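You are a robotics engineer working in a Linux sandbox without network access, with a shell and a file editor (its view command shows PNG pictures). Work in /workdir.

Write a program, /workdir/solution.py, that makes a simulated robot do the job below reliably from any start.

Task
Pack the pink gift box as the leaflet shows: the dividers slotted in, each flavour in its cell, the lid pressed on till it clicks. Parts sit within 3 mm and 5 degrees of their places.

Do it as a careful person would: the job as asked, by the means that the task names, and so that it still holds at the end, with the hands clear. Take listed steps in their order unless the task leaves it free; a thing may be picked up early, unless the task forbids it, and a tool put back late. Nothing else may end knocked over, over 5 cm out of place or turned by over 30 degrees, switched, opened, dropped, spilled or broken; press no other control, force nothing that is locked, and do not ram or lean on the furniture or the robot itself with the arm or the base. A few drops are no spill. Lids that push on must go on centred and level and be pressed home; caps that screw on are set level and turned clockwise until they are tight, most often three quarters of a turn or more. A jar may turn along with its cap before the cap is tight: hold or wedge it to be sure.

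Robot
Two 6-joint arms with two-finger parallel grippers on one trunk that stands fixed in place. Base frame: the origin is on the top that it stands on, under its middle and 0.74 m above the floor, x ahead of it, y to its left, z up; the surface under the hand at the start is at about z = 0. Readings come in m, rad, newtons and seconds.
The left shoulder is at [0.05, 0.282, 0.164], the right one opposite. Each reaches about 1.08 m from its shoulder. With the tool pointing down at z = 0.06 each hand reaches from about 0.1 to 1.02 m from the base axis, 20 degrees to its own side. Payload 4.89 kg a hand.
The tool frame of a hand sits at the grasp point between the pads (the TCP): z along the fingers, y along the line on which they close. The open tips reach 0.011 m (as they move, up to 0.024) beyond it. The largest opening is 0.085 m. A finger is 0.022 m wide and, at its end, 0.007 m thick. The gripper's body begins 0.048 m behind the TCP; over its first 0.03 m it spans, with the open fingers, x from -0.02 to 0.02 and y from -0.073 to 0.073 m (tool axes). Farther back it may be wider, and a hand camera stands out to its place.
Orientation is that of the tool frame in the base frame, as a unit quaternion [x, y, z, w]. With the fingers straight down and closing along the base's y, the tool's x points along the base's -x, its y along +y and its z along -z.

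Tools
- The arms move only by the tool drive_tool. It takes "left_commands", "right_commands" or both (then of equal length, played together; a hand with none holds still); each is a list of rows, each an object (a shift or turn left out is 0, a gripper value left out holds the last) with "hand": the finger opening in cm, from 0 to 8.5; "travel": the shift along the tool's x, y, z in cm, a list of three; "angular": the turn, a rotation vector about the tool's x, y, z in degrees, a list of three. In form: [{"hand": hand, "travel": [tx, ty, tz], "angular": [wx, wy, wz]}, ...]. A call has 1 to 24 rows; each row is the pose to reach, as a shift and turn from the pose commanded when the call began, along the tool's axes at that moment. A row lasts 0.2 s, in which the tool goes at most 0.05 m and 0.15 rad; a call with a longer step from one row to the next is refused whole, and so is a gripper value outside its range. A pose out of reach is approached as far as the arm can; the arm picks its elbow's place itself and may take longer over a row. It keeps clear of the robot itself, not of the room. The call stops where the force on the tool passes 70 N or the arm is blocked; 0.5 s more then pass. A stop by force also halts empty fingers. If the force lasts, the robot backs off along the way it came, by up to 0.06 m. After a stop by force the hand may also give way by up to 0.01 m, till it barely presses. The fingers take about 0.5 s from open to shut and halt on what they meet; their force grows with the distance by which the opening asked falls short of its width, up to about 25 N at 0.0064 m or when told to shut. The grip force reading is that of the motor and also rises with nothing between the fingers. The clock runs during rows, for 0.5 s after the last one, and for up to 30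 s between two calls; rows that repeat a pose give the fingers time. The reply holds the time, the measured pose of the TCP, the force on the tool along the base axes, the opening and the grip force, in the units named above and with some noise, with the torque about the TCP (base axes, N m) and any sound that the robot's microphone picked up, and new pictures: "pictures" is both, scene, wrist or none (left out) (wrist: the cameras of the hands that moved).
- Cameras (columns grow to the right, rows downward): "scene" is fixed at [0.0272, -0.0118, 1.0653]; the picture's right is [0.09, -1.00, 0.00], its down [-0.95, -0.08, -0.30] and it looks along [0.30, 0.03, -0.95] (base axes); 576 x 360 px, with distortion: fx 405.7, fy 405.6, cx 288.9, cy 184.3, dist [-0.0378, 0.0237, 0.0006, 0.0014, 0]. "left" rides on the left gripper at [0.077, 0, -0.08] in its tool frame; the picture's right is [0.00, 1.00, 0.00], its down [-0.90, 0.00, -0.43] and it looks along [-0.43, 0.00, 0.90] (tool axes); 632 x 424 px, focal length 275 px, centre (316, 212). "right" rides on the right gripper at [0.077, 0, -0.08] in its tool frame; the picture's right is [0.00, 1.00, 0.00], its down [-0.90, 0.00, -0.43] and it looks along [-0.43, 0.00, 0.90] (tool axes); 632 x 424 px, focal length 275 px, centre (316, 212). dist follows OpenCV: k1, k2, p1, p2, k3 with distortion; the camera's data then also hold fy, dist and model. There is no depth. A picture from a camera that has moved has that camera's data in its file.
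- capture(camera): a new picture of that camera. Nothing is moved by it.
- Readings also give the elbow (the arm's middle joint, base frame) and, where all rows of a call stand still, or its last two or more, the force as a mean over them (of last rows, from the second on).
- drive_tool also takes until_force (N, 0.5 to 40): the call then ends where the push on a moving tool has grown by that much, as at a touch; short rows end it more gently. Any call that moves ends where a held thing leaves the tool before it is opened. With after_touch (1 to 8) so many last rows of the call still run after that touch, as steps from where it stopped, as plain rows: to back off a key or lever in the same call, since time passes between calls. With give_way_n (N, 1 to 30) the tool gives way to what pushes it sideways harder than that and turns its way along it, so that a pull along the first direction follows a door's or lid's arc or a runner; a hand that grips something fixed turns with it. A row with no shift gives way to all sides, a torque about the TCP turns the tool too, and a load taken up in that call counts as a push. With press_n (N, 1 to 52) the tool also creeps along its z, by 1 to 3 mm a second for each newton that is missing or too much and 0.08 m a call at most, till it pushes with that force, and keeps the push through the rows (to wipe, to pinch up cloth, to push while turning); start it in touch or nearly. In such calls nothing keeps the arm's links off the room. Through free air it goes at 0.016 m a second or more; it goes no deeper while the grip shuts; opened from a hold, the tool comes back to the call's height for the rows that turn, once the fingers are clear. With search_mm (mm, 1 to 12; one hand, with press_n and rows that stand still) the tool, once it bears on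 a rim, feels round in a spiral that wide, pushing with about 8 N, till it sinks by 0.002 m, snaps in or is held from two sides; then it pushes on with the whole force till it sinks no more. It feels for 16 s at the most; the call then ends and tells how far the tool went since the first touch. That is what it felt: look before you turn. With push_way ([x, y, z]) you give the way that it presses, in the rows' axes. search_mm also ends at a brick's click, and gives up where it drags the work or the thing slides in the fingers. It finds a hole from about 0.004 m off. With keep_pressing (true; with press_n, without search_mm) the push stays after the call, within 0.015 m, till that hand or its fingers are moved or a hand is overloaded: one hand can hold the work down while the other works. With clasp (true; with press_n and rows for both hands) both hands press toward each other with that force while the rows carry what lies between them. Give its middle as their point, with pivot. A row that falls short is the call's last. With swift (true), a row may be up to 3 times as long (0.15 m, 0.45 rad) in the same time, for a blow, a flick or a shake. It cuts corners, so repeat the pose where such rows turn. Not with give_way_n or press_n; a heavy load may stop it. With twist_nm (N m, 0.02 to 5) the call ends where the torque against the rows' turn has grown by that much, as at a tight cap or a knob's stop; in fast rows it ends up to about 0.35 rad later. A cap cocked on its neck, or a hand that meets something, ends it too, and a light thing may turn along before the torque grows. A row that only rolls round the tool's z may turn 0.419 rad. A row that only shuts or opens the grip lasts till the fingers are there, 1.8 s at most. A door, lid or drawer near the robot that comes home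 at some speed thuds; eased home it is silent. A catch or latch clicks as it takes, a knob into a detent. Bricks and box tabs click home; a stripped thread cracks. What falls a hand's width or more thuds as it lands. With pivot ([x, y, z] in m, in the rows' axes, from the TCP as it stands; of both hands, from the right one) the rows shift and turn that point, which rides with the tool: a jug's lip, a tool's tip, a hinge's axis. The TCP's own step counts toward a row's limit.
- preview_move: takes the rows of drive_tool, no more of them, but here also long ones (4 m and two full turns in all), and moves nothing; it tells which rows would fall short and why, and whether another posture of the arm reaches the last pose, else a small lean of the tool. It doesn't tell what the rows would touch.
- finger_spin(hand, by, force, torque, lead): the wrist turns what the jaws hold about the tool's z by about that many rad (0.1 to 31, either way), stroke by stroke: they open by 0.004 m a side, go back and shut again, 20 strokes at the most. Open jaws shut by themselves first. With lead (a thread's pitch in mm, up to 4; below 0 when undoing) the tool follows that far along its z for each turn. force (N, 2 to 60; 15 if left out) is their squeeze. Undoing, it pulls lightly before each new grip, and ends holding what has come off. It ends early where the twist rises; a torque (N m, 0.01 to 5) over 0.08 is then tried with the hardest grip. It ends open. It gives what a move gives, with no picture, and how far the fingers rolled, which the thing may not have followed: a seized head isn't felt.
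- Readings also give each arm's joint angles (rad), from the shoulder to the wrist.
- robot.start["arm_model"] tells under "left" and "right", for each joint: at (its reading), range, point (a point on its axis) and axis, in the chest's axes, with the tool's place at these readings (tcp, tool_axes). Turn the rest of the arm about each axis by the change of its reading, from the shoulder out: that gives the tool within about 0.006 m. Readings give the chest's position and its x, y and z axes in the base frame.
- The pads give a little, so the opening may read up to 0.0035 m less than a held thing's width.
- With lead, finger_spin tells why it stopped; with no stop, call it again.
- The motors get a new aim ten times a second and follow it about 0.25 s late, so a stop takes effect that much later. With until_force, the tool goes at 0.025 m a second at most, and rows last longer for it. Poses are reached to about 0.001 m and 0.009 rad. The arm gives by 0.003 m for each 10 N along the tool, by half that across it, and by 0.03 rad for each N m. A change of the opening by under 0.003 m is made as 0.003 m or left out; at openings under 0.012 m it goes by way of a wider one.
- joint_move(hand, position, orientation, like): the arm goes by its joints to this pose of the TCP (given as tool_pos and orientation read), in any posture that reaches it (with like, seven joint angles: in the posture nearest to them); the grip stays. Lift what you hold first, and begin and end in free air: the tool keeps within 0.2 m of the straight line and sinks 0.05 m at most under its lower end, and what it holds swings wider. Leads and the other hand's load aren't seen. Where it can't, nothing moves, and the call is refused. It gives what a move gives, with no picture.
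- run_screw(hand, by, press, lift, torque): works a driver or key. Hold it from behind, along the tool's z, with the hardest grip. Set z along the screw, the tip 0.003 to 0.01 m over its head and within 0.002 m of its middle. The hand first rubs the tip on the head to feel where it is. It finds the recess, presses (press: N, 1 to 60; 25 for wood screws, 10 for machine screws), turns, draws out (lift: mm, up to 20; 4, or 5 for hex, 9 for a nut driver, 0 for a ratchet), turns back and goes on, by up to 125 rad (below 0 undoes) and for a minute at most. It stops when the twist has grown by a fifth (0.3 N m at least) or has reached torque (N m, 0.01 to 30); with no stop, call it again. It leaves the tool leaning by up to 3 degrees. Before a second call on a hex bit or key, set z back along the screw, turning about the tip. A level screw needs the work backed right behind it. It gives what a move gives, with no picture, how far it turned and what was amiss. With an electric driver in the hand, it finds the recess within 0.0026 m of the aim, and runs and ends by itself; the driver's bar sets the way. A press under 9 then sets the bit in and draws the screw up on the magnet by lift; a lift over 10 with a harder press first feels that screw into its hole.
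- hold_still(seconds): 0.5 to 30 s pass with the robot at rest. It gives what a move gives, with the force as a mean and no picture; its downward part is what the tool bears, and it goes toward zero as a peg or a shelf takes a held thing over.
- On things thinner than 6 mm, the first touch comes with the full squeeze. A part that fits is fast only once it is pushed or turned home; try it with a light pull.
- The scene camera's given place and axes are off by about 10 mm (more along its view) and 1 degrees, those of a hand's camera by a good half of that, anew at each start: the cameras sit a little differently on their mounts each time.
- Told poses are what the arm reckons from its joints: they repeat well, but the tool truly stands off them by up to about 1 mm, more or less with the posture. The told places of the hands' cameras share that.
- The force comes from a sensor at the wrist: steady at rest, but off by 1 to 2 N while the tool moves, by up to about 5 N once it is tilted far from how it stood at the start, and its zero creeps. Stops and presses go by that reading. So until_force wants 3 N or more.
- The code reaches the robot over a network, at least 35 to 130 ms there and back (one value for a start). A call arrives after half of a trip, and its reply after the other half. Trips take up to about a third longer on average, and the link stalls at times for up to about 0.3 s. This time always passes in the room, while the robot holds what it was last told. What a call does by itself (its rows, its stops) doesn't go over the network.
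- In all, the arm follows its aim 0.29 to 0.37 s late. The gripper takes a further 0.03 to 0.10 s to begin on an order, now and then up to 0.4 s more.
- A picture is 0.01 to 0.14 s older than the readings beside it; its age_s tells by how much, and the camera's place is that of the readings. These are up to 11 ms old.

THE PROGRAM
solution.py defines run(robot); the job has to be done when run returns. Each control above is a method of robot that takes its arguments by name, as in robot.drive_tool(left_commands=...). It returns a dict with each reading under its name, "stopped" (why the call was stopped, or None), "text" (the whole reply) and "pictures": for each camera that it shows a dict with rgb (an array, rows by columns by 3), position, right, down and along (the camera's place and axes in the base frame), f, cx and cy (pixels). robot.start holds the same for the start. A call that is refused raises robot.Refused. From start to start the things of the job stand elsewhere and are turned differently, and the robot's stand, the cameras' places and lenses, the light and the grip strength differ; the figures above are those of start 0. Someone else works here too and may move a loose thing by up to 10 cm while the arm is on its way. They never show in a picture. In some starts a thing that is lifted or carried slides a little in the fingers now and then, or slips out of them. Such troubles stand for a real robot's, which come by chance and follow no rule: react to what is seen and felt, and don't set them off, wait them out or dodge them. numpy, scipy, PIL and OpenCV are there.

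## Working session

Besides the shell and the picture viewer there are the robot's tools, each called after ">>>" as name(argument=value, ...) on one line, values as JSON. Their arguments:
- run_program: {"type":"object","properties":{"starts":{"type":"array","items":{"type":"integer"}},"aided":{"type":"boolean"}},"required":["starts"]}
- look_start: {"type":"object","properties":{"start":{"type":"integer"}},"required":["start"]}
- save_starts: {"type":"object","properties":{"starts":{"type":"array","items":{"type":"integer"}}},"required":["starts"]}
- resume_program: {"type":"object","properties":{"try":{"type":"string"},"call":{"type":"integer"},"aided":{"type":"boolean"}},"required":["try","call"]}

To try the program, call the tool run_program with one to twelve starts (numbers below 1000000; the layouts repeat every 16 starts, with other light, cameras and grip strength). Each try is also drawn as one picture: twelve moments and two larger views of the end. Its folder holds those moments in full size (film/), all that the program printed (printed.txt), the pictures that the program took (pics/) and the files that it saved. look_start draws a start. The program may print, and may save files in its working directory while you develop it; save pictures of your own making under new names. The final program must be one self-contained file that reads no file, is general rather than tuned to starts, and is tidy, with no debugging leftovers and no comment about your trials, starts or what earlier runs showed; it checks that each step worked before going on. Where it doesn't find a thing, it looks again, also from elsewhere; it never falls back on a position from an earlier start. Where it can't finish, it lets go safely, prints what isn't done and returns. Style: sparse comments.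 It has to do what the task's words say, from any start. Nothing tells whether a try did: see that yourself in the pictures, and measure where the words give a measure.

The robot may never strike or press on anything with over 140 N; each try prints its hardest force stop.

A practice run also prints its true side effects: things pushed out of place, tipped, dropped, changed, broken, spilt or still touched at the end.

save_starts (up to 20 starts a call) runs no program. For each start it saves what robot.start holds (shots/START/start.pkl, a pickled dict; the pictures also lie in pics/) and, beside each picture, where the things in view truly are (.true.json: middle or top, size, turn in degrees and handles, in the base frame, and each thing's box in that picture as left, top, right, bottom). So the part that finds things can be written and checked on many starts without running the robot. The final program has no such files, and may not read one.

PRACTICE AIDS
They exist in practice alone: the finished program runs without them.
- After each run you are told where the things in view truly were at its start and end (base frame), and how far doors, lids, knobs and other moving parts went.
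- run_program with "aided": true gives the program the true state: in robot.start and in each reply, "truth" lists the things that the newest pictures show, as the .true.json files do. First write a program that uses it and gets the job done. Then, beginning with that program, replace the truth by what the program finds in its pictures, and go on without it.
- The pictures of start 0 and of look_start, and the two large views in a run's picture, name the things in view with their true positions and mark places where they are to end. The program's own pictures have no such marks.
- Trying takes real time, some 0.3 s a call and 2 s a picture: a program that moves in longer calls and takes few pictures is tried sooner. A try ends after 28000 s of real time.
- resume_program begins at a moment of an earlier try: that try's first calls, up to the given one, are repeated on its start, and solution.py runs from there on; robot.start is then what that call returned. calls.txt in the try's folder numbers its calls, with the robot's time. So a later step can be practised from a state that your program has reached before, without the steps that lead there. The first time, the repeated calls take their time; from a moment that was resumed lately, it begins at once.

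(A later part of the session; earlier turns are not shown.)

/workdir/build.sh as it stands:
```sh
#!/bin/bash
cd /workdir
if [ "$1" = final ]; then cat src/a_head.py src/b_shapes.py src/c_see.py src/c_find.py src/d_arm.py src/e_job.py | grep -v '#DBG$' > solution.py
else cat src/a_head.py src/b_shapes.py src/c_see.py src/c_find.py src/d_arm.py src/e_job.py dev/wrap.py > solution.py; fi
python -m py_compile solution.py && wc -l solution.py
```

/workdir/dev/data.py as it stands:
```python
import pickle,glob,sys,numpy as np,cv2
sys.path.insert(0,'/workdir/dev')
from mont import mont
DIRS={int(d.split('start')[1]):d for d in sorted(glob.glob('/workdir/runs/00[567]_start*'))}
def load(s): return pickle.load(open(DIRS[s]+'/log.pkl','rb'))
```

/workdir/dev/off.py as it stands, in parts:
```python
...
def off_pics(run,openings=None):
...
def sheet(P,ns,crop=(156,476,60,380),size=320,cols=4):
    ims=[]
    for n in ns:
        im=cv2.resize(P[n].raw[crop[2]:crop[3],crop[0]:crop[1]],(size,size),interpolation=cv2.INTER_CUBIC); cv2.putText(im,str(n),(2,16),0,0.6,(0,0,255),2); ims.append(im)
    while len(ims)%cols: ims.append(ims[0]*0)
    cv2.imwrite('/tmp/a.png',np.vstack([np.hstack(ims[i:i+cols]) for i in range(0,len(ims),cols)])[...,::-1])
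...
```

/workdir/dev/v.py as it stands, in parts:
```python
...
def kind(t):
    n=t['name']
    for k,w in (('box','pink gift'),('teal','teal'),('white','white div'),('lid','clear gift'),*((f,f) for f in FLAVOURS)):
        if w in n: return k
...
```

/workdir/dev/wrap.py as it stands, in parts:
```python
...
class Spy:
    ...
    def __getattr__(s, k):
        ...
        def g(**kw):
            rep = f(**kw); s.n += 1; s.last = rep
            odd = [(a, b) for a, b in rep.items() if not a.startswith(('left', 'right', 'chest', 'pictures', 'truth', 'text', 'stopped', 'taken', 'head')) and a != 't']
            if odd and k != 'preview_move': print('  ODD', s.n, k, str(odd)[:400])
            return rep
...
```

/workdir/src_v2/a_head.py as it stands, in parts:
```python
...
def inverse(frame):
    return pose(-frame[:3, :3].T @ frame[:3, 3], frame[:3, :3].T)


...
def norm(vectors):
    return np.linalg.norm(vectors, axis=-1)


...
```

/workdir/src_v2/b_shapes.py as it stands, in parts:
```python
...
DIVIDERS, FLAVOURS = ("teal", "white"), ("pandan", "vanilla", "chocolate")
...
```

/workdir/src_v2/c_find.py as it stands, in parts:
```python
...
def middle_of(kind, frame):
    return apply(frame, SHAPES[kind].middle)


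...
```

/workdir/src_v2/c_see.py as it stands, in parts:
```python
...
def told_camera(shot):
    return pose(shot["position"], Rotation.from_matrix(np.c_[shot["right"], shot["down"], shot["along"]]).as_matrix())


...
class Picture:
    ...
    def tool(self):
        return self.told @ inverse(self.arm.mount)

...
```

>>> run_program(starts=[69,3,10], aided=true)

```text
start 69: the program ran to its end; ended at 741 s after 484 calls; force stops 0; side effects: none; picture: runs/031_start69/film.png
truly, at the start (base frame, m): pink gift box middle [0.41, 0.016, 0.023], turned 117.0 degrees; short teal divider middle [0.182, 0.037, 0.02], turned 27.0 degrees; long white divider middle [0.287, -0.235, 0.028], turned -95.0 degrees; long white divider middle [0.098, -0.095, 0.02], turned 103.0 degrees; pandan filled cracker middle [0.217, 0.284, 0.039], turned -97.0 degrees; vanilla filled cracker middle [0.274, 0.277, 0.039], turned -97.0 degrees; chocolate filled cracker middle [0.159, 0.291, 0.039], turned -97.0 degrees; pandan filled cracker middle [0.205, 0.189, 0.039], turned -97.0 degrees; vanilla filled cracker middle [0.263, 0.182, 0.039], turned -97.0 degrees; chocolate filled cracker middle [0.148, 0.196, 0.039], turned -97.0 degrees; clear gift box lid middle [0.436, -0.219, 0.032], turned -92.0 degrees; gift box leaflet middle [0.616, 0.068, 0.133], turned -90.0 degrees; divider rack middle [0.287, -0.235, 0.01], turned -95.0 degrees
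truly, at the end (base frame, m): pink gift box middle [0.407, 0.016, 0.023], turned 116.0 degrees; short teal divider middle [0.407, 0.016, 0.024], turned 27.0 degrees; long white divider middle [0.391, 0.008, 0.024], turned -63.0 degrees; long white divider middle [0.424, 0.024, 0.024], turned 116.0 degrees; pandan filled cracker middle [0.217, 0.284, 0.039], turned -97.0 degrees; vanilla filled cracker middle [0.274, 0.277, 0.039], turned -97.0 degrees; chocolate filled cracker middle [0.159, 0.291, 0.039], turned -97.0 degrees; pandan filled cracker middle [0.205, 0.189, 0.039], turned -97.0 degrees; vanilla filled cracker middle [0.263, 0.182, 0.039], turned -97.0 degrees; chocolate filled cracker middle [0.148, 0.196, 0.039], turned -97.0 degrees; clear gift box lid middle [0.436, -0.219, 0.032], turned -92.0 degrees; snack box tuck flap middle [0.379, -0.69, 0.248], turned to 0.0 degrees (shut 90.0, open 0.0); snack box lid middle [0.379, -0.69, 0.143], turned to 0.0 degrees (shut 90.0, open 0.0); snack box left lid wing middle [0.379, -0.565, 0.146], turned to 0.0 degrees (shut 90.0, open 0.0); snack box right lid wing middle [0.379, -0.814, 0.146], turned to 0.0 degrees (shut 90.0, open 0.0); snack box left wall top middle [0.305, -0.586, 0.071], turned to 90.0 degrees (shut 90.0, open 0.0)
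truly, parts that move: snack box left outer wall turns from 90 (shut) to 0 (open) degrees: 89.6 at the start, 89.6 to 89.6 on the way, 89.6 at the end; snack box left lid wing turns from 90 (shut) to 0 (open) degrees: 0 at the start, 0 to 0 on the way, 0 at the end; snack box tuck flap turns from 90 (shut) to 0 (open) degrees: 0 at the start, 0 to 0 on the way, 0 at the end; snack box lid turns from 90 (shut) to 0 (open) degrees: 0 at the start, 0 to 0 on the way, 0 at the end; snack box right lid wing turns from 90 (shut) to 0 (open) degrees: 0 at the start, 0 to 0 on the way, 0 at the end; snack box left wall top turns from 90 (shut) to 0 (open) degrees: 90 at the start, 90 to 90 on the way, 90 at the end
[68/478] [69/481] box 0.98 [ 0.01 -0.58] -0.23
seated white 1.05 [-0.7  -0.05  0.21] [-0.06 -0.06 -0.2 ]
END cpu 74 real 868

start 3: the program ran to its end; ended at 480 s after 311 calls; force stops 1, the hardest at 70 N; side effects: none; picture: runs/031_start3/film.png
truly, at the start (base frame, m): pink gift box middle [0.282, 0.068, 0.023], turned 5.0 degrees; short teal divider middle [0.364, -0.072, 0.02], turned 151.0 degrees; long white divider middle [0.095, 0.086, 0.02], turned -75.0 degrees; long white divider middle [0.043, -0.18, 0.02], turned -58.0 degrees; pandan filled cracker middle [0.295, 0.31, 0.039], turned -94.0 degrees; vanilla filled cracker middle [0.353, 0.306, 0.039], turned -94.0 degrees; chocolate filled cracker middle [0.237, 0.315, 0.039], turned -94.0 degrees; pandan filled cracker middle [0.288, 0.215, 0.039], turned -94.0 degrees; vanilla filled cracker middle [0.346, 0.211, 0.039], turned -94.0 degrees; chocolate filled cracker middle [0.23, 0.219, 0.039], turned -94.0 degrees; clear gift box lid middle [0.452, -0.279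, 0.032], turned -169.0 degrees; gift box leaflet middle [0.574, 0.03, 0.133], turned -90.0 degrees; cracker rack middle [0.291, 0.263, 0.012], turned -94.0 degrees
truly, at the end (base frame, m): pink gift box middle [0.281, 0.069, 0.023], turned 5.0 degrees; short teal divider middle [0.281, 0.069, 0.024], turned 95.0 degrees; long white divider middle [0.279, 0.087, 0.024], turned 5.0 degrees; long white divider middle [0.283, 0.05, 0.024], turned 5.0 degrees; pandan filled cracker middle [0.295, 0.31, 0.039], turned -94.0 degrees; vanilla filled cracker middle [0.353, 0.306, 0.039], turned -94.0 degrees; chocolate filled cracker middle [0.237, 0.315, 0.039], turned -94.0 degrees; pandan filled cracker middle [0.288, 0.215, 0.039], turned -94.0 degrees; vanilla filled cracker middle [0.346, 0.211, 0.039], turned -94.0 degrees; chocolate filled cracker middle [0.23, 0.219, 0.039], turned -94.0 degrees; clear gift box lid middle [0.452, -0.279, 0.032], turned -169.0 degrees; snack box tuck flap middle [0.329, -0.69, 0.248], turned to 0.0 degrees (shut 90.0, open 0.0); snack box lid middle [0.329, -0.69, 0.143], turned to 0.0 degrees (shut 90.0, open 0.0); snack box left lid wing middle [0.329, -0.565, 0.146], turned to 0.0 degrees (shut 90.0, open 0.0); snack box right lid wing middle [0.329, -0.815, 0.146], turned to 0.0 degrees (shut 90.0, open 0.0); snack box back wall middle [0.329, -0.69, 0.036], turned to 90.0 degrees (shut 90.0, open 0.0)
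truly, parts that move: snack box tuck flap turns from 90 (shut) to 0 (open) degrees: 0 at the start, 0 to 0 on the way, 0 at the end; snack box lid turns from 90 (shut) to 0 (open) degrees: 0 at the start, 0 to 0 on the way, 0 at the end; snack box left lid wing turns from 90 (shut) to 0 (open) degrees: 0 at the start, 0 to 0 on the way, 0 at the end; snack box right lid wing turns from 90 (shut) to 0 (open) degrees: 0 at the start, 0 to 0 on the way, 0 at the end; snack box back wall turns from 90 (shut) to 0 (open) degrees: 90 at the start, 90 to 90 on the way, 90 at the end; snack box left wall top turns from 90 (shut) to 0 (open) degrees: 90 at the start, 90 to 90 on the way, 90 at the end
  ODD 310 drive_tool [('stops so far', '1, the hardest at 70 N')]
  ODD 311 drive_tool [('stops so far', '1, the hardest at 70 N')]
END cpu 59 real 536

start 10: the program ran to its end; ended at 344 s after 226 calls; force stops 0; side effects: none; picture: runs/031_start10/film.png
truly, at the start (base frame, m): pink gift box middle [0.119, 0.159, 0.023], turned 109.0 degrees; short teal divider middle [0.107, -0.051, 0.02], turned -142.0 degrees; long white divider middle [0.303, 0.15, 0.02], turned 157.0 degrees; long white divider middle [0.434, 0.147, 0.02], turned -117.0 degrees; pandan filled cracker middle [0.411, 0.424, 0.039], turned -96.0 degrees; vanilla filled cracker middle [0.469, 0.418, 0.039], turned -96.0 degrees; chocolate filled cracker middle [0.354, 0.431, 0.039], turned -96.0 degrees; pandan filled cracker middle [0.401, 0.329, 0.039], turned -96.0 degrees; vanilla filled cracker middle [0.458, 0.323, 0.039], turned -96.0 degrees; chocolate filled cracker middle [0.343, 0.335, 0.039], turned -96.0 degrees; clear gift box lid middle [0.426, -0.045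, 0.032], turned 93.0 degrees; gift box leaflet middle [0.614, 0.174, 0.133], turned -90.0 degrees; cracker rack middle [0.406, 0.377, 0.012], turned -96.0 degrees; divider rack middle [0.275, -0.045, 0.01], turned -90.0 degrees; drink middle [0.395, -0.265, 0.02], turned -90.0 degrees
truly, at the end (base frame, m): pink gift box middle [0.119, 0.158, 0.023], turned 110.0 degrees; short teal divider middle [0.119, 0.158, 0.024], turned -160.0 degrees; long white divider middle [0.101, 0.151, 0.024], turned 110.0 degrees; long white divider middle [0.136, 0.164, 0.024], turned -70.0 degrees; pandan filled cracker middle [0.411, 0.424, 0.039], turned -96.0 degrees; vanilla filled cracker middle [0.469, 0.418, 0.039], turned -96.0 degrees; chocolate filled cracker middle [0.354, 0.431, 0.039], turned -96.0 degrees; pandan filled cracker middle [0.401, 0.329, 0.039], turned -96.0 degrees; vanilla filled cracker middle [0.458, 0.323, 0.039], turned -96.0 degrees; chocolate filled cracker middle [0.343, 0.335, 0.039], turned -96.0 degrees; clear gift box lid middle [0.426, -0.045, 0.032], turned 93.0 degrees; snack box tuck flap middle [0.379, -0.54, 0.248], turned to 0.0 degrees (shut 90.0, open 0.0); snack box right lid wing middle [0.379, -0.665, 0.146], turned to 0.0 degrees (shut 90.0, open 0.0); snack box lid middle [0.379, -0.54, 0.143], turned to 0.0 degrees (shut 90.0, open 0.0); snack box right wall top middle [0.305, -0.644, 0.071], turned to 90.0 degrees (shut 90.0, open 0.0); snack box right outer wall middle [0.305, -0.646, 0.036], turned to 89.6 degrees (shut 90.0, open 0.0)
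truly, parts that move: snack box left lid wing turns from 90 (shut) to 0 (open) degrees: 0 at the start, 0 to 0 on the way, 0 at the end; snack box back wall turns from 90 (shut) to 0 (open) degrees: 90 at the start, 90 to 90 on the way, 90 at the end; snack box left wall top turns from 90 (shut) to 0 (open) degrees: 90 at the start, 90 to 90 on the way, 90 at the end; snack box tuck flap turns from 90 (shut) to 0 (open) degrees: 0 at the start, 0 to 0 on the way, 0 at the end; snack box lid turns from 90 (shut) to 0 (open) degrees: 0 at the start, 0 to 0 on the way, 0 at the end; snack box left outer wall turns from 90 (shut) to 0 (open) degrees: 89.6 at the start, 89.6 to 89.6 on the way, 89.6 at the end; snack box right lid wing turns from 90 (shut) to 0 (open) degrees: 0 at the start, 0 to 0 on the way, 0 at the end; snack box right wall top turns from 90 (shut) to 0 (open) degrees: 90 at the start, 90 to 90 on the way, 90 at the end
[38/218] [39/221] box 0.98 [ 0.27 -0.11] 0.22
seated white 1.05 [-0.66 -0.03 -0.24] [-0.1  -0.04 -0.05]
END cpu 30 real 358
```

```bash
cd /workdir && python3 dev/res.py 031
```

```text
031_start10 |teal R <17/65 SHALLOW 21.0> <17/65 missed [-0.17 -0.05 0.44] [-0.4 -0.23 -1.56]> <17/65 teal: the fingers did not get it> Rf taps6 |whit Rf <25/129 SHALLOW 21.0> <25/129 missed [-0.05 -0.25 0.92] [0.25 0.05 0.44]> <25/129 white: the fingers did not get it> Rf |whit Rf <33/179 SHALLOW 21.2> <33/179 missed [-0.06 -0.26 0.2 ] [-0.25 0.18 -1.99]> <33/179 white: the fingers did not get it> Rf <39/221 END cpu 30 real 358>
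031_start3 |teal R <17/65 SHALLOW 19.1> <17/65 ODD 68 drive_tool [('stops so far', '1, the hardest at 70 N')]> <17/65 STOP stopped in row 1 (right hand): the force on the tool passed its l> <17/65 ODD 69 drive_tool [('stops so far', '1, the hardest at 70 N')]> <17/65 missed [-0.25 -0.6 -0.28] [ 0.08 0.02 -1.2 ]> <17/65 ODD 70 drive_tool [('stops so far', '1, the hardest at 70 N')]> <17/65 teal: the fingers did not get it> <17/65 ODD 71 drive_tool [('stops so far', '1, the hardest at 70 N')]> <17/65 ODD 72 drive_tool [('stops so far', '1, the hardest at 70 N')]> <17/65 ODD 74 drive_tool [('stops so far', '1, the hardest at 70 N')]> R <18/76 ODD 78 drive_tool [('stops so far', '1, the hardest at 70 N')]> close0.0 <19/79 ODD 80 drive_tool [('stops so far', '1, the hardest at 70 N')]> <19/79 ODD 82 drive_tool [('stops so far', '1, the hardest at 70 N')]> <19/79 ODD 83 drive_tool [('stops so far', '1, the hardest at 70 N')]> <20/84 ODD 86 drive_tool [('stops so far', '1, the hardest at 70 N')]> <21/87 ODD 89 drive_tool [('stops so far', '1, the hardest at 70 N')]> <22/90 ODD 91 drive_tool [('stops so far', '1, the hardest at 70 N')]> <22/90 ODD 93 drive_tool [('stops so far', '1, the hardest at 70 N')]> Re <23/95 ODD 97 drive_tool [('stops so far', '1, the hardest at 70 N')]> <24/98 ODD 99 drive_tool [('stops so far', '1, the hardest at 70 N')]> <24/98 ODD 100 drive_tool [('stops so far', '1, the hardest at 70 N')]> <24/98 ODD 101 drive_tool [('stops so far', '1, the hardest at 70 N')]> <24/98 ODD 102 drive_tool [('stops so far', '1, the hardest at 70 N')]> <24/98 ODD 103 drive_tool [('stops so far', '1, the hardest at 70 N')]> <25/104 ODD 105 drive_tool [('stops so far', '1, the hardest at 70 N')]> <25/104 ODD 107 drive_tool [('stops so far', '1, the hardest at 70 N')]> <25/104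 ODD 108 drive_tool [('stops so far', '1, the hardest at 70 N')]> <25/104 ODD 110 drive_tool [('stops so far', '1, the hardest at 70 N')]> <25/104 ODD 111 drive_tool [('stops so far', '1, the hardest at 70 N')]> <26/113 ODD 115 drive_tool [('stops so far', '1, the hardest at 70 N')]> <27/116 ODD 117 drive_tool [('stops so far', '1, the hardest at 70 N')]> <27/116 ODD 118 drive_tool [('stops so far', '1, the hardest at 70 N')]> <27/116 ODD 119 drive_tool [('stops so far', '1, the hardest at 70 N')]> <27/116 ODD 120 drive_tool [('stops so far', '1, the hardest at 70 N')]> <27/116 ODD 121 drive_tool [('stops so far', '1, the hardest at 70 N')]> <27/116 ODD 122 drive_tool [('stops so far', '1, the hardest at 70 N')]> <27/116 ODD 124 drive_tool [('stops so far', '1, the hardest at 70 N')]> <27/116 ODD 126 drive_tool [('stops so far', '1, the hardest at 70 N')]> <28/128 ODD 129 drive_tool [('stops so far', '1, the hardest at 70 N')]> <29/130 ODD 131 drive_tool [('stops so far', '1, the hardest at 70 N')]> <29/130 ODD 132 drive_tool [('stops so far', '1, the hardest at 70 N')]> <29/130 ODD 133 drive_tool [('stops so far', '1, the hardest at 70 N')]> <29/130 ODD 134 drive_tool [('stops so far', '1, the hardest at 70 N')]> <29/130 ODD 135 drive_tool [('stops so far', '1, the hardest at 70 N')]> <29/130 ODD 136 drive_tool [('stops so far', '1, the hardest at 70 N')]> <29/130 ODD 137 drive_tool [('stops so far', '1, the hardest at 70 N')]> <29/130 ODD 138 drive_tool [('stops so far', '1, the hardest at 70 N')]> <29/130 ODD 139 drive_tool [('stops so far', '1, the hardest at 70 N')]> <29/130 ODD 140 drive_tool [('stops so far', '1, the hardest at 70 N')]> <29/130 ODD 141 drive_tool [('stops so far', '1, the hardest at 70 N')]> <29/130 ODD 142 drive_tool [('stops so far', '1, the hardest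 at 70 N')]> <29/130 ODD 143 drive_tool [('stops so far', '1, the hardest at 70 N')]> <30/144 ODD 146 drive_tool [('stops so far', '1, the hardest at 70 N')]> |whit <31/147 ODD 148 drive_tool [('stops so far', '1, the hardest at 70 N')]> <31/147 ODD 150 drive_tool [('stops so far', '1, the hardest at 70 N')]> L <32/152 ODD 154 drive_tool [('stops so far', '1, the hardest at 70 N')]> <33/155 SHALLOW 19.1> <33/155 ODD 156 drive_tool [('stops so far', '1, the hardest at 70 N')]> <33/155 ODD 157 drive_tool [('stops so far', '1, the hardest at 70 N')]> <33/155 ODD 158 drive_tool [('stops so far', '1, the hardest at 70 N')]> <33/155 STOP stopped in row 2 (left hand): the held thing left the tool; the c> <33/155 ODD 159 drive_tool [('stops so far', '1, the hardest at 70 N')]> <33/155 missed [0.14 0.06 0.2 ] [-0.08 0.23 0.2 ]> <33/155 ODD 160 drive_tool [('stops so far', '1, the hardest at 70 N')]> <33/155 white: the fingers did not get it> <33/155 ODD 161 drive_tool [('stops so far', '1, the hardest at 70 N')]> <33/155 ODD 162 drive_tool [('stops so far', '1, the hardest at 70 N')]> <33/155 ODD 164 drive_tool [('stops so far', '1, the hardest at 70 N')]> L <34/166 ODD 168 drive_tool [('stops so far', '1, the hardest at 70 N')]> <35/169 ODD 170 drive_tool [('stops so far', '1, the hardest at 70 N')]> <35/169 ODD 172 drive_tool [('stops so far', '1, the hardest at 70 N')]> Le <36/174 ODD 176 drive_tool [('stops so far', '1, the hardest at 70 N')]> <37/177 ODD 178 drive_tool [('stops so far', '1, the hardest at 70 N')]> <37/177 ODD 179 drive_tool [('stops so far', '1, the hardest at 70 N')]> <37/177 ODD 180 drive_tool [('stops so far', '1, the hardest at 70 N')]> <37/177 ODD 181 drive_tool [('stops so far', '1, the hardest at 70 N')]> <37/177 ODD 182 drive_tool [('stops so far', '1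, the hardest at 70 N')]> <38/183 ODD 184 drive_tool [('stops so far', '1, the hardest at 70 N')]> <38/183 ODD 186 drive_tool [('stops so far', '1, the hardest at 70 N')]> <38/183 ODD 188 drive_tool [('stops so far', '1, the hardest at 70 N')]> <39/190 ODD 192 drive_tool [('stops so far', '1, the hardest at 70 N')]> <40/193 ODD 194 drive_tool [('stops so far', '1, the hardest at 70 N')]> <40/193 ODD 195 drive_tool [('stops so far', '1, the hardest at 70 N')]> <40/193 ODD 196 drive_tool [('stops so far', '1, the hardest at 70 N')]> <40/193 ODD 197 drive_tool [('stops so far', '1, the hardest at 70 N')]> <40/193 ODD 198 drive_tool [('stops so far', '1, the hardest at 70 N')]> <40/193 ODD 199 drive_tool [('stops so far', '1, the hardest at 70 N')]> <40/193 ODD 201 drive_tool [('stops so far', '1, the hardest at 70 N')]> <40/193 ODD 202 drive_tool [('stops so far', '1, the hardest at 70 N')]> <40/193 ODD 204 drive_tool [('stops so far', '1, the hardest at 70 N')]> <40/193 ODD 205 drive_tool [('stops so far', '1, the hardest at 70 N')]> <41/207 ODD 208 drive_tool [('stops so far', '1, the hardest at 70 N')]> <42/209 ODD 210 drive_tool [('stops so far', '1, the hardest at 70 N')]> <42/209 ODD 211 drive_tool [('stops so far', '1, the hardest at 70 N')]> <42/209 ODD 212 drive_tool [('stops so far', '1, the hardest at 70 N')]> <42/209 ODD 213 drive_tool [('stops so far', '1, the hardest at 70 N')]> <42/209 ODD 214 drive_tool [('stops so far', '1, the hardest at 70 N')]> <42/209 ODD 215 drive_tool [('stops so far', '1, the hardest at 70 N')]> <42/209 ODD 216 drive_tool [('stops so far', '1, the hardest at 70 N')]> <42/209 ODD 217 drive_tool [('stops so far', '1, the hardest at 70 N')]> <42/209 ODD 218 drive_tool [('stops so far', '1, the hardest at 70 N')]> <42/209 ODD 219 drive_tool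 [('stops so far', '1, the hardest at 70 N')]> <42/209 ODD 220 drive_tool [('stops so far', '1, the hardest at 70 N')]> <42/209 ODD 221 drive_tool [('stops so far', '1, the hardest at 70 N')]> <42/209 ODD 222 drive_tool [('stops so far', '1, the hardest at 70 N')]> <42/209 ODD 223 drive_tool [('stops so far', '1, the hardest at 70 N')]> <42/209 ODD 224 drive_tool [('stops so far', '1, the hardest at 70 N')]> <43/225 ODD 227 drive_tool [('stops so far', '1, the hardest at 70 N')]> taps1 |whit <44/228 ODD 229 drive_tool [('stops so far', '1, the hardest at 70 N')]> <44/228 ODD 231 drive_tool [('stops so far', '1, the hardest at 70 N')]> <44/228 ODD 232 drive_tool [('stops so far', '1, the hardest at 70 N')]> R <45/234 ODD 236 drive_tool [('stops so far', '1, the hardest at 70 N')]> <46/237 SHALLOW 19.8> <46/237 ODD 238 drive_tool [('stops so far', '1, the hardest at 70 N')]> <46/237 ODD 239 drive_tool [('stops so far', '1, the hardest at 70 N')]> <46/237 ODD 240 drive_tool [('stops so far', '1, the hardest at 70 N')]> <46/237 ODD 241 drive_tool [('stops so far', '1, the hardest at 70 N')]> <46/237 missed [-0.4 -0.24 -0.01] [-0.12 0.16 -0.01]> <46/237 ODD 242 drive_tool [('stops so far', '1, the hardest at 70 N')]> <46/237 white: the fingers did not get it> <46/237 ODD 243 drive_tool [('stops so far', '1, the hardest at 70 N')]> <46/237 ODD 244 drive_tool [('stops so far', '1, the hardest at 70 N')]> <46/237 ODD 246 drive_tool [('stops so far', '1, the hardest at 70 N')]> R <47/248 ODD 250 drive_tool [('stops so far', '1, the hardest at 70 N')]> <48/251 ODD 252 drive_tool [('stops so far', '1, the hardest at 70 N')]> <48/251 ODD 254 drive_tool [('stops so far', '1, the hardest at 70 N')]> <48/251 ODD 255 drive_tool [('stops so far', '1, the hardest at 70 N')]> Re <49/257 ODD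 259 drive_tool [('stops so far', '1, the hardest at 70 N')]> <50/260 ODD 261 drive_tool [('stops so far', '1, the hardest at 70 N')]> <50/260 ODD 262 drive_tool [('stops so far', '1, the hardest at 70 N')]> <50/260 ODD 263 drive_tool [('stops so far', '1, the hardest at 70 N')]> <50/260 ODD 264 drive_tool [('stops so far', '1, the hardest at 70 N')]> <50/260 ODD 265 drive_tool [('stops so far', '1, the hardest at 70 N')]> <51/266 ODD 267 drive_tool [('stops so far', '1, the hardest at 70 N')]> <51/266 ODD 269 drive_tool [('stops so far', '1, the hardest at 70 N')]> <51/266 ODD 270 drive_tool [('stops so far', '1, the hardest at 70 N')]> <51/266 ODD 272 drive_tool [('stops so far', '1, the hardest at 70 N')]> <51/266 ODD 273 drive_tool [('stops so far', '1, the hardest at 70 N')]> <52/275 ODD 277 drive_tool [('stops so far', '1, the hardest at 70 N')]> <53/278 ODD 279 drive_tool [('stops so far', '1, the hardest at 70 N')]> <53/278 ODD 280 drive_tool [('stops so far', '1, the hardest at 70 N')]> <53/278 ODD 281 drive_tool [('stops so far', '1, the hardest at 70 N')]> <53/278 ODD 282 drive_tool [('stops so far', '1, the hardest at 70 N')]> <53/278 ODD 283 drive_tool [('stops so far', '1, the hardest at 70 N')]> <53/278 ODD 284 drive_tool [('stops so far', '1, the hardest at 70 N')]> <53/278 ODD 286 drive_tool [('stops so far', '1, the hardest at 70 N')]> <53/278 ODD 288 drive_tool [('stops so far', '1, the hardest at 70 N')]> <54/290 ODD 291 drive_tool [('stops so far', '1, the hardest at 70 N')]> <55/292 ODD 293 drive_tool [('stops so far', '1, the hardest at 70 N')]> <55/292 ODD 294 drive_tool [('stops so far', '1, the hardest at 70 N')]> <55/292 ODD 295 drive_tool [('stops so far', '1, the hardest at 70 N')]> <55/292 ODD 296 drive_tool [('stops so far', '1, the hardest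 at 70 N')]> <55/292 ODD 297 drive_tool [('stops so far', '1, the hardest at 70 N')]> <55/292 ODD 298 drive_tool [('stops so far', '1, the hardest at 70 N')]> <55/292 ODD 299 drive_tool [('stops so far', '1, the hardest at 70 N')]> <55/292 ODD 300 drive_tool [('stops so far', '1, the hardest at 70 N')]> <55/292 ODD 301 drive_tool [('stops so far', '1, the hardest at 70 N')]> <55/292 ODD 302 drive_tool [('stops so far', '1, the hardest at 70 N')]> <55/292 ODD 303 drive_tool [('stops so far', '1, the hardest at 70 N')]> <55/292 ODD 304 drive_tool [('stops so far', '1, the hardest at 70 N')]> <56/305 ODD 307 drive_tool [('stops so far', '1, the hardest at 70 N')]> <57/308 ODD 310 drive_tool [('stops so far', '1, the hardest at 70 N')]> <57/308 ODD 311 drive_tool [('stops so far', '1, the hardest at 70 N')]> <57/308 END cpu 59 real 536>
031_start69 |teal R <17/64 SHALLOW 18.0> held0.57 <22/129 sought box 0.9880682067415534 [0.41 0.02]> taps28 |whit R <28/173 SHALLOW 18.9> <28/173 STOP stopped in row 2 (right hand): the held thing left the tool; the > <28/173 missed [-0.61 -0.62 0.23] [-0.87 -1.6 -3.92]> <28/173 white: the fingers did not get it> R Re <32/195 STOP stopped in row 4 (right hand): the held thing left the tool; the > <32/195 white: it slipped out of the fingers> R R <39/227 STOP None ["row 16 (row 16: the arm would meet the robot's body; short> <39/227 missed [-0.19 -0.36 -0.26] [-0.17 -0.52 -2.97]> <39/227 white: the fingers did not get it> Lf Lf taps5 |whit Lfe Lfe <54/322 SHALLOW 16.0> <54/322 missed [-0.1 -1.25 -0.5 ] [ 0.69 0.01 -7.47]> <54/322 white: the fingers did not get it> Le <64/446 sought box 0.959295452877362 [0.41 0.02]> taps32 <69/481 END cpu 74 real 868>
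```

```bash
cd /workdir/dev && sed -i "s/'taken', 'head'))/'taken', 'head', 'stops so'))/" wrap.py && grep -E "SHALLOW|held|white:|teal:|seated|gripped|sought" ../runs/031_start69/out.txt | cut -c1-130; cat > k49.py <<'E'
import sys; sys.path.insert(0,'/workdir/dev')
from v import *
L=pickle.load(open(f'/workdir/runs/{sys.argv[1]}/log.pkl','rb'))
for i,l in enumerate(L[:-1]):
    if l['name']=='bring' and L[i+1]['held'] is not None and l['held'][0] in DIVIDERS:
        k,h=L[i+1]['held']; tool=told_camera(l['pic'])@inverse(l['mount']); f=tool@h; m=middle_of(k,f)
        T=[t for t in l['truth'] if kind(t)==k]
        if T:
            t=min(T,key=lambda t:norm(np.array(t['centre'])-m)); print(i,k,'err',(m-t['centre'])*1000,'tilt',t['tilt'],'mine %.1f'%np.degrees(np.arccos(min(1,f[2,2]))),'z',t['foot_top_z'])
E
python3 k49.py 031_start69
```

```text
SHALLOW 18.0
gripped 0.0099 24.7 [-0.2  -0.05  1.53]
[18/73] held 0.57 [-0.88 -0.22 -9.85] [ 0.   -0.02 -0.11]
held 0.83 [  0.28  -0.27 -18.34] [-0.2   0.09 -0.09]
[19/75] held 0.77 [-0.14 -0.06  0.29] [ 0.   -0.02 -0.15]
held 0.81 [-0.08 -0.25  0.11] [-0.18 -0.42 -0.2 ]
[20/123] [21/126] [22/129] sought box 0.9880682067415534 [0.41 0.02]
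[23/133] held 0.89 [-0.05 -0.17 -0.19] [ 0.    0.02 -0.19]
[24/135] held 0.89 [-0.01 -0.01  0.39] [ 0.    0.01 -0.11]
seated teal 1.05 [ 0.8  -0.59 -0.01] [ 0.02  0.04 -0.18]
SHALLOW 18.9
STOP stopped in row 2 (right hand): the held thing left the tool; the commanded pose is now the measured one []
gripped 0.0 19.3 [ 0.03 -1.2   8.32]
white: the fingers did not get it
gripped 0.04 25.2 [-0.34 -0.3   0.86]
STOP stopped in row 4 (right hand): the held thing left the tool; the commanded pose is now the measured one []
white: it slipped out of the fingers
white: the fingers did not get it
gripped 0.0099 24.7 [0.65 0.95 1.54]
[44/260] held 0.97 [-0.19  0.61  0.53] [-0.    0.04 -0.04]
[45/262] held 0.98 [-0.06  0.06  0.09] [-0.    0.04  0.06]
seated white 1.05 [-0.73 -0.   -0.01] [-0.09 -0.    0.22]
gripped 0.0403 25.3 [0.83 0.16 0.47]
[52/311] held 0.7 [-1.6  -3.85  0.15] [-0.11  0.46 -1.05]
SHALLOW 16.0
white: the fingers did not get it
gripped 0.04 25.0 [0.46 0.26 0.62]
[57/350] held 0.98 [-0.47 -0.57  0.51] [-0.06 -0.27 -0.02]
gripped 0.0099 25.2 [-1.09 -0.42  1.65]
[60/372] held 0.93 [-0.48  0.09  1.7 ] [-0.    0.03  0.2 ]
[61/374] held 0.88 [ 0.03  0.17 -0.39] [0.   0.06 0.13]
[62/440] [63/443] [64/446] sought box 0.959295452877362 [0.41 0.02]
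[65/450] held 0.96 [-1.04 -0.04 -3.45] [-0.02  3.91 -0.12]
[66/456] held 0.97 [-0.03 -0.    0.05] [ 0.    0.02 -0.02]
[67/458] held 0.93 [ 0.03 -0.01 -0.29] [0.   0.02 0.01]
seated white 1.05 [-0.7  -0.05  0.21] [-0.06 -0.06 -0.2 ]
18 teal err [0.85 0.65 0.8 ] tilt 4 mine 0.1 z [0.115, 0.158]
19 teal err [0.21 0.8  0.66] tilt 4 mine 0.1 z [0.058, 0.101]
23 teal err [0.31 0.11 0.55] tilt 3 mine 0.1 z [0.132, 0.175]
44 white err [ 0.19  1.07 -1.46] tilt 1 mine 0.2 z [0.135, 0.176]
60 white err [0.94 0.42 1.35] tilt 0 mine 0.2 z [0.134, 0.176]
61 white err [0.72 0.18 1.48] tilt 0 mine 0.2 z [0.058, 0.099]
65 white err [ 0.53 -0.    0.12] tilt 3 mine 3.5 z [0.126, 0.175]
66 white err [0.63 0.54 0.52] tilt 0 mine 0.4 z [0.134, 0.174]
```

```bash
cd /workdir/dev && cat > /tmp/k69.py <<'E'
import sys; sys.path.insert(0,'/workdir/dev')
from off import *
run='026_start69'
arms,P,N=off_pics(run)
for n in N[-14:]: print(n,P[n].arm.side,P[n].tool[:3,3].round(3))
sheet(P,[564,567,586,610],crop=(186,446,70,330),size=480,cols=4)
E
python3 /tmp/k69.py
```

```text
514 right [0.22 0.19 0.13]
517 right [0.18 0.16 0.13]
532 left [ 0.28 -0.05  0.24]
535 left [ 0.28 -0.09  0.28]
547 left [0.27 0.   0.16]
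549 left [0.27 0.01 0.13]
564 left [0.27 0.01 0.15]
567 left [ 0.25 -0.04  0.15]
573 left [ 0.44 -0.22  0.15]
576 left [ 0.39 -0.22  0.15]
586 left [ 0.3  -0.01  0.16]
588 left [ 0.3  -0.01  0.15]
606 left [ 0.3  -0.01  0.18]
610 left [0.32 0.04 0.18]
```

View /tmp/a.png

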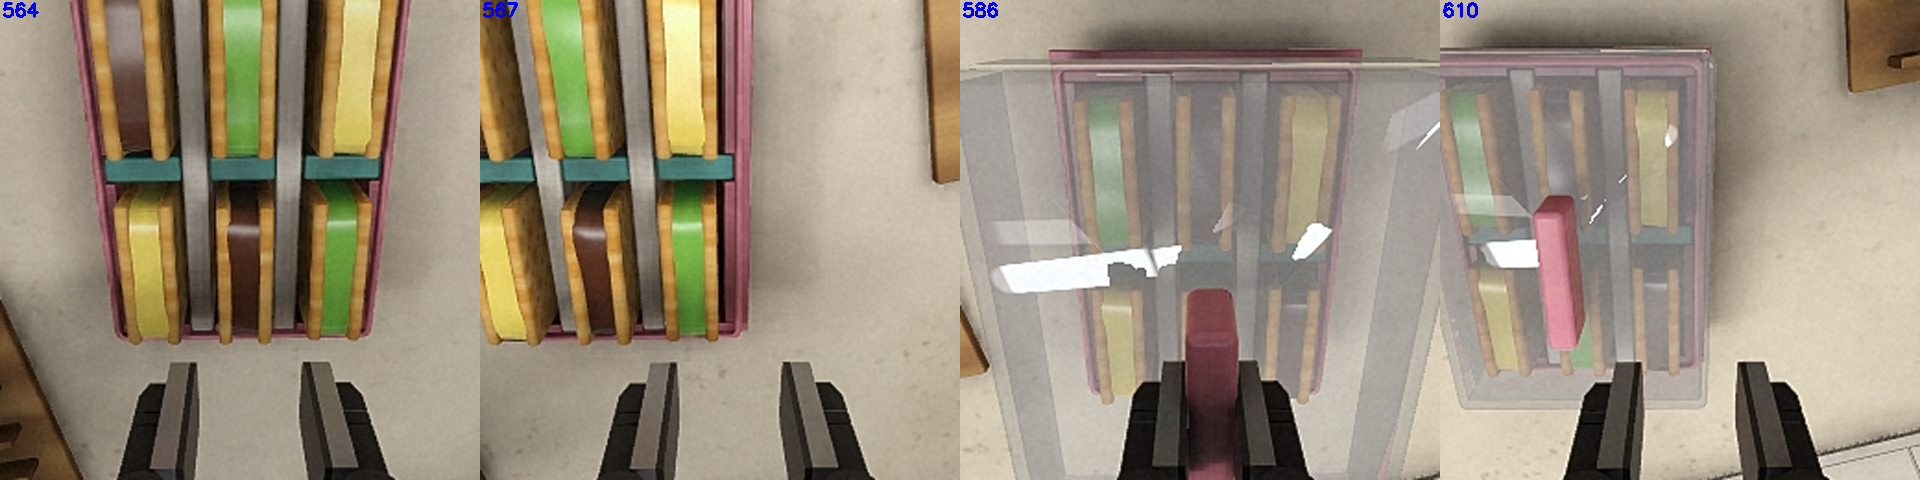

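```bash
cd /workdir && ./build.sh final && cp solution.py final_v3.py && diff final_v2.py final_v3.py; awk 'length>135' solution.py | wc -l; grep -n -i -E "truth|open\(|pickle|DBG" solution.py; python3 -m pyflakes solution.py 2>/dev/null | head
```

```text
1652 solution.py
1013a1014,1017
>     def carry_height(self):
>         """A divider rides higher, as an end of it may swing down."""
>         return CARRY + 0.04 * bool(self.held and self.held[0] in DIVIDERS)
> 
1046c1050
<         lack = CARRY - (apply(arm.aim, spheres[:, :3])[:, 2] - spheres[:, 3]).min()
---
>         lack = self.carry_height() - (apply(arm.aim, spheres[:, :3])[:, 2] - spheres[:, 3]).min()
1312,1313c1316,1319
<             rivals = find_tumbled(kind, pictures, middle_of(kind, frame), 0.12)
<             seen, fitted = ranked([(seen, fitted)] + [rival for rival in rivals if overlap(kind, frame, rival[1])])[0]
---
>             middle, toppled = middle_of(kind, frame), 0.045 * (kind in DIVIDERS)
>             rivals = [(sure, other) for sure, other in find_tumbled(kind, pictures, middle, 0.12) if overlap(kind, frame, other)
>                       or norm((middle_of(kind, other) - middle)[:2]) < toppled and self.may_be_loose(kind, other)]
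>             seen, fitted = ranked([(seen, fitted)] + rivals)[0]
1361,1373c1367,1389
<         shape = SHAPES[kind].in_hand()
<         slack = (0.001, 0.001, 0.004, 0, 0.006, 0.01) if is_from_top(hold) else (0.002, 0.004, 0.001, 0.01, 0.01, 0.03)
<         slid = [(0, x) for x in ((0,) if kind in FLAVOURS else (0, 0.007, -0.007))]
<         turned = itertools.product(np.array([0, 1, -1, 2, -2, 3, -3, 4, -4]) * 0.16, (0, 0.007, -0.007))
<         for moves, least in ((slid, 0.55), (turned, 0.35)):
<             starts = [picture.tool @ shift(x, 0, z) @ turn(Y, pivot) @ hold for (pivot, x), z in itertools.product(moves, (0, 0.007))]
<             sure, frame = best_match(shape, starts, [picture], slack)
<             if kind in DIVIDERS and is_from_top(hold) and sure > 0.35:
<                 pitched = sagged(shape, frame, picture)
<                 sure, frame = (sure, frame) if pitched is frame else match(shape, pitched, [picture], slack)
<             if sure > least:
<                 return self.hold(kind, inverse(picture.tool) @ frame)
<         raise Trouble("it does not sit in the fingers as it should")
---
>         shape, along = SHAPES[kind].in_hand(), (0, 0.007, -0.007)
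>         may_swing = kind in DIVIDERS and is_from_top(hold)
> 
>         def matched(moves, sway):
>             slack = (0.001, 0.001, 0.004, sway, 0.006 + sway, 0.01) if is_from_top(hold) else (0.002, 0.004, 0.001, 0.01, 0.01, 0.03)
>             sure, frame = best_match(shape, [picture.tool @ move @ hold for move in moves], [picture], slack)
>             pitched = sagged(shape, frame, picture) if may_swing and sure > 0.35 else frame
>             sure, frame = (sure, frame) if pitched is frame else match(shape, pitched, [picture], slack)
>             return sure, frame
> 
>         sure, frame = matched([shift(x, 0, z) for x in along[:1 if kind in FLAVOURS else 3] for z in (0, 0.007)], 0)
>         if sure < (0.85 if may_swing else 0.55):
>             pivots, depths = np.array([0, 1, -1, 2, -2, 3, -3, 4, -4]) * 0.16, np.arange(4 if may_swing else 2) * 0.007
>             moves = [shift(x, 0, z) @ turn(Y, pivot) for pivot in pivots for x in along for z in depths]
>             if may_swing:
>                 tips, top = finger_reach(picture.opening), apply(hold, shape.top * Z)[2]
>                 moves += [shift(z=tips) @ turn(X, roll) @ shift(z=-0.003 - top) for roll in (0.2, -0.2, 0.4, -0.4)]
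>             wide = matched(moves, 0.025 * may_swing)
>             if sure < 0.55 or wide[0] > sure + 0.17:
>                 sure, frame = wide
>         if sure < 0.35:
>             raise Trouble("it does not sit in the fingers as it should")
>         self.hold(kind, inverse(picture.tool) @ frame)
1448c1464
<             if self.try_go(arm, shift(z=CARRY) @ tool):
---
>             if self.try_go(arm, shift(z=self.carry_height()) @ tool):
1482c1498
<         arm, hold = self.arm, self.held[1]
---
>         arm, hold, height = self.arm, self.held[1], self.carry_height()
1485c1501
<             rolls = arm.posture(np.array([arm.aim, self.over(way[1], CARRY)]))[1]
---
>             rolls = arm.posture(np.array([arm.aim, self.over(way[1], height)]))[1]
1492c1508
<                 if self.try_go(arm, self.over(turned, CARRY)) and arm.reaches([shift(z=-0.004) @ seated]):
---
>                 if self.try_go(arm, self.over(turned, height)) and arm.reaches([shift(z=-0.004) @ seated]):
1506c1522
<             for height in (CARRY, low):
---
>             for height in (self.carry_height(), low):
1508c1524
<                 if height < CARRY and not arm.follow([self.over(turned, 0.085), aimed], pace=0.1, rest=2, until_force=4):
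---
>                 if height == low and not arm.follow([self.over(turned, 0.085), aimed], pace=0.1, rest=2, until_force=4):
4
```

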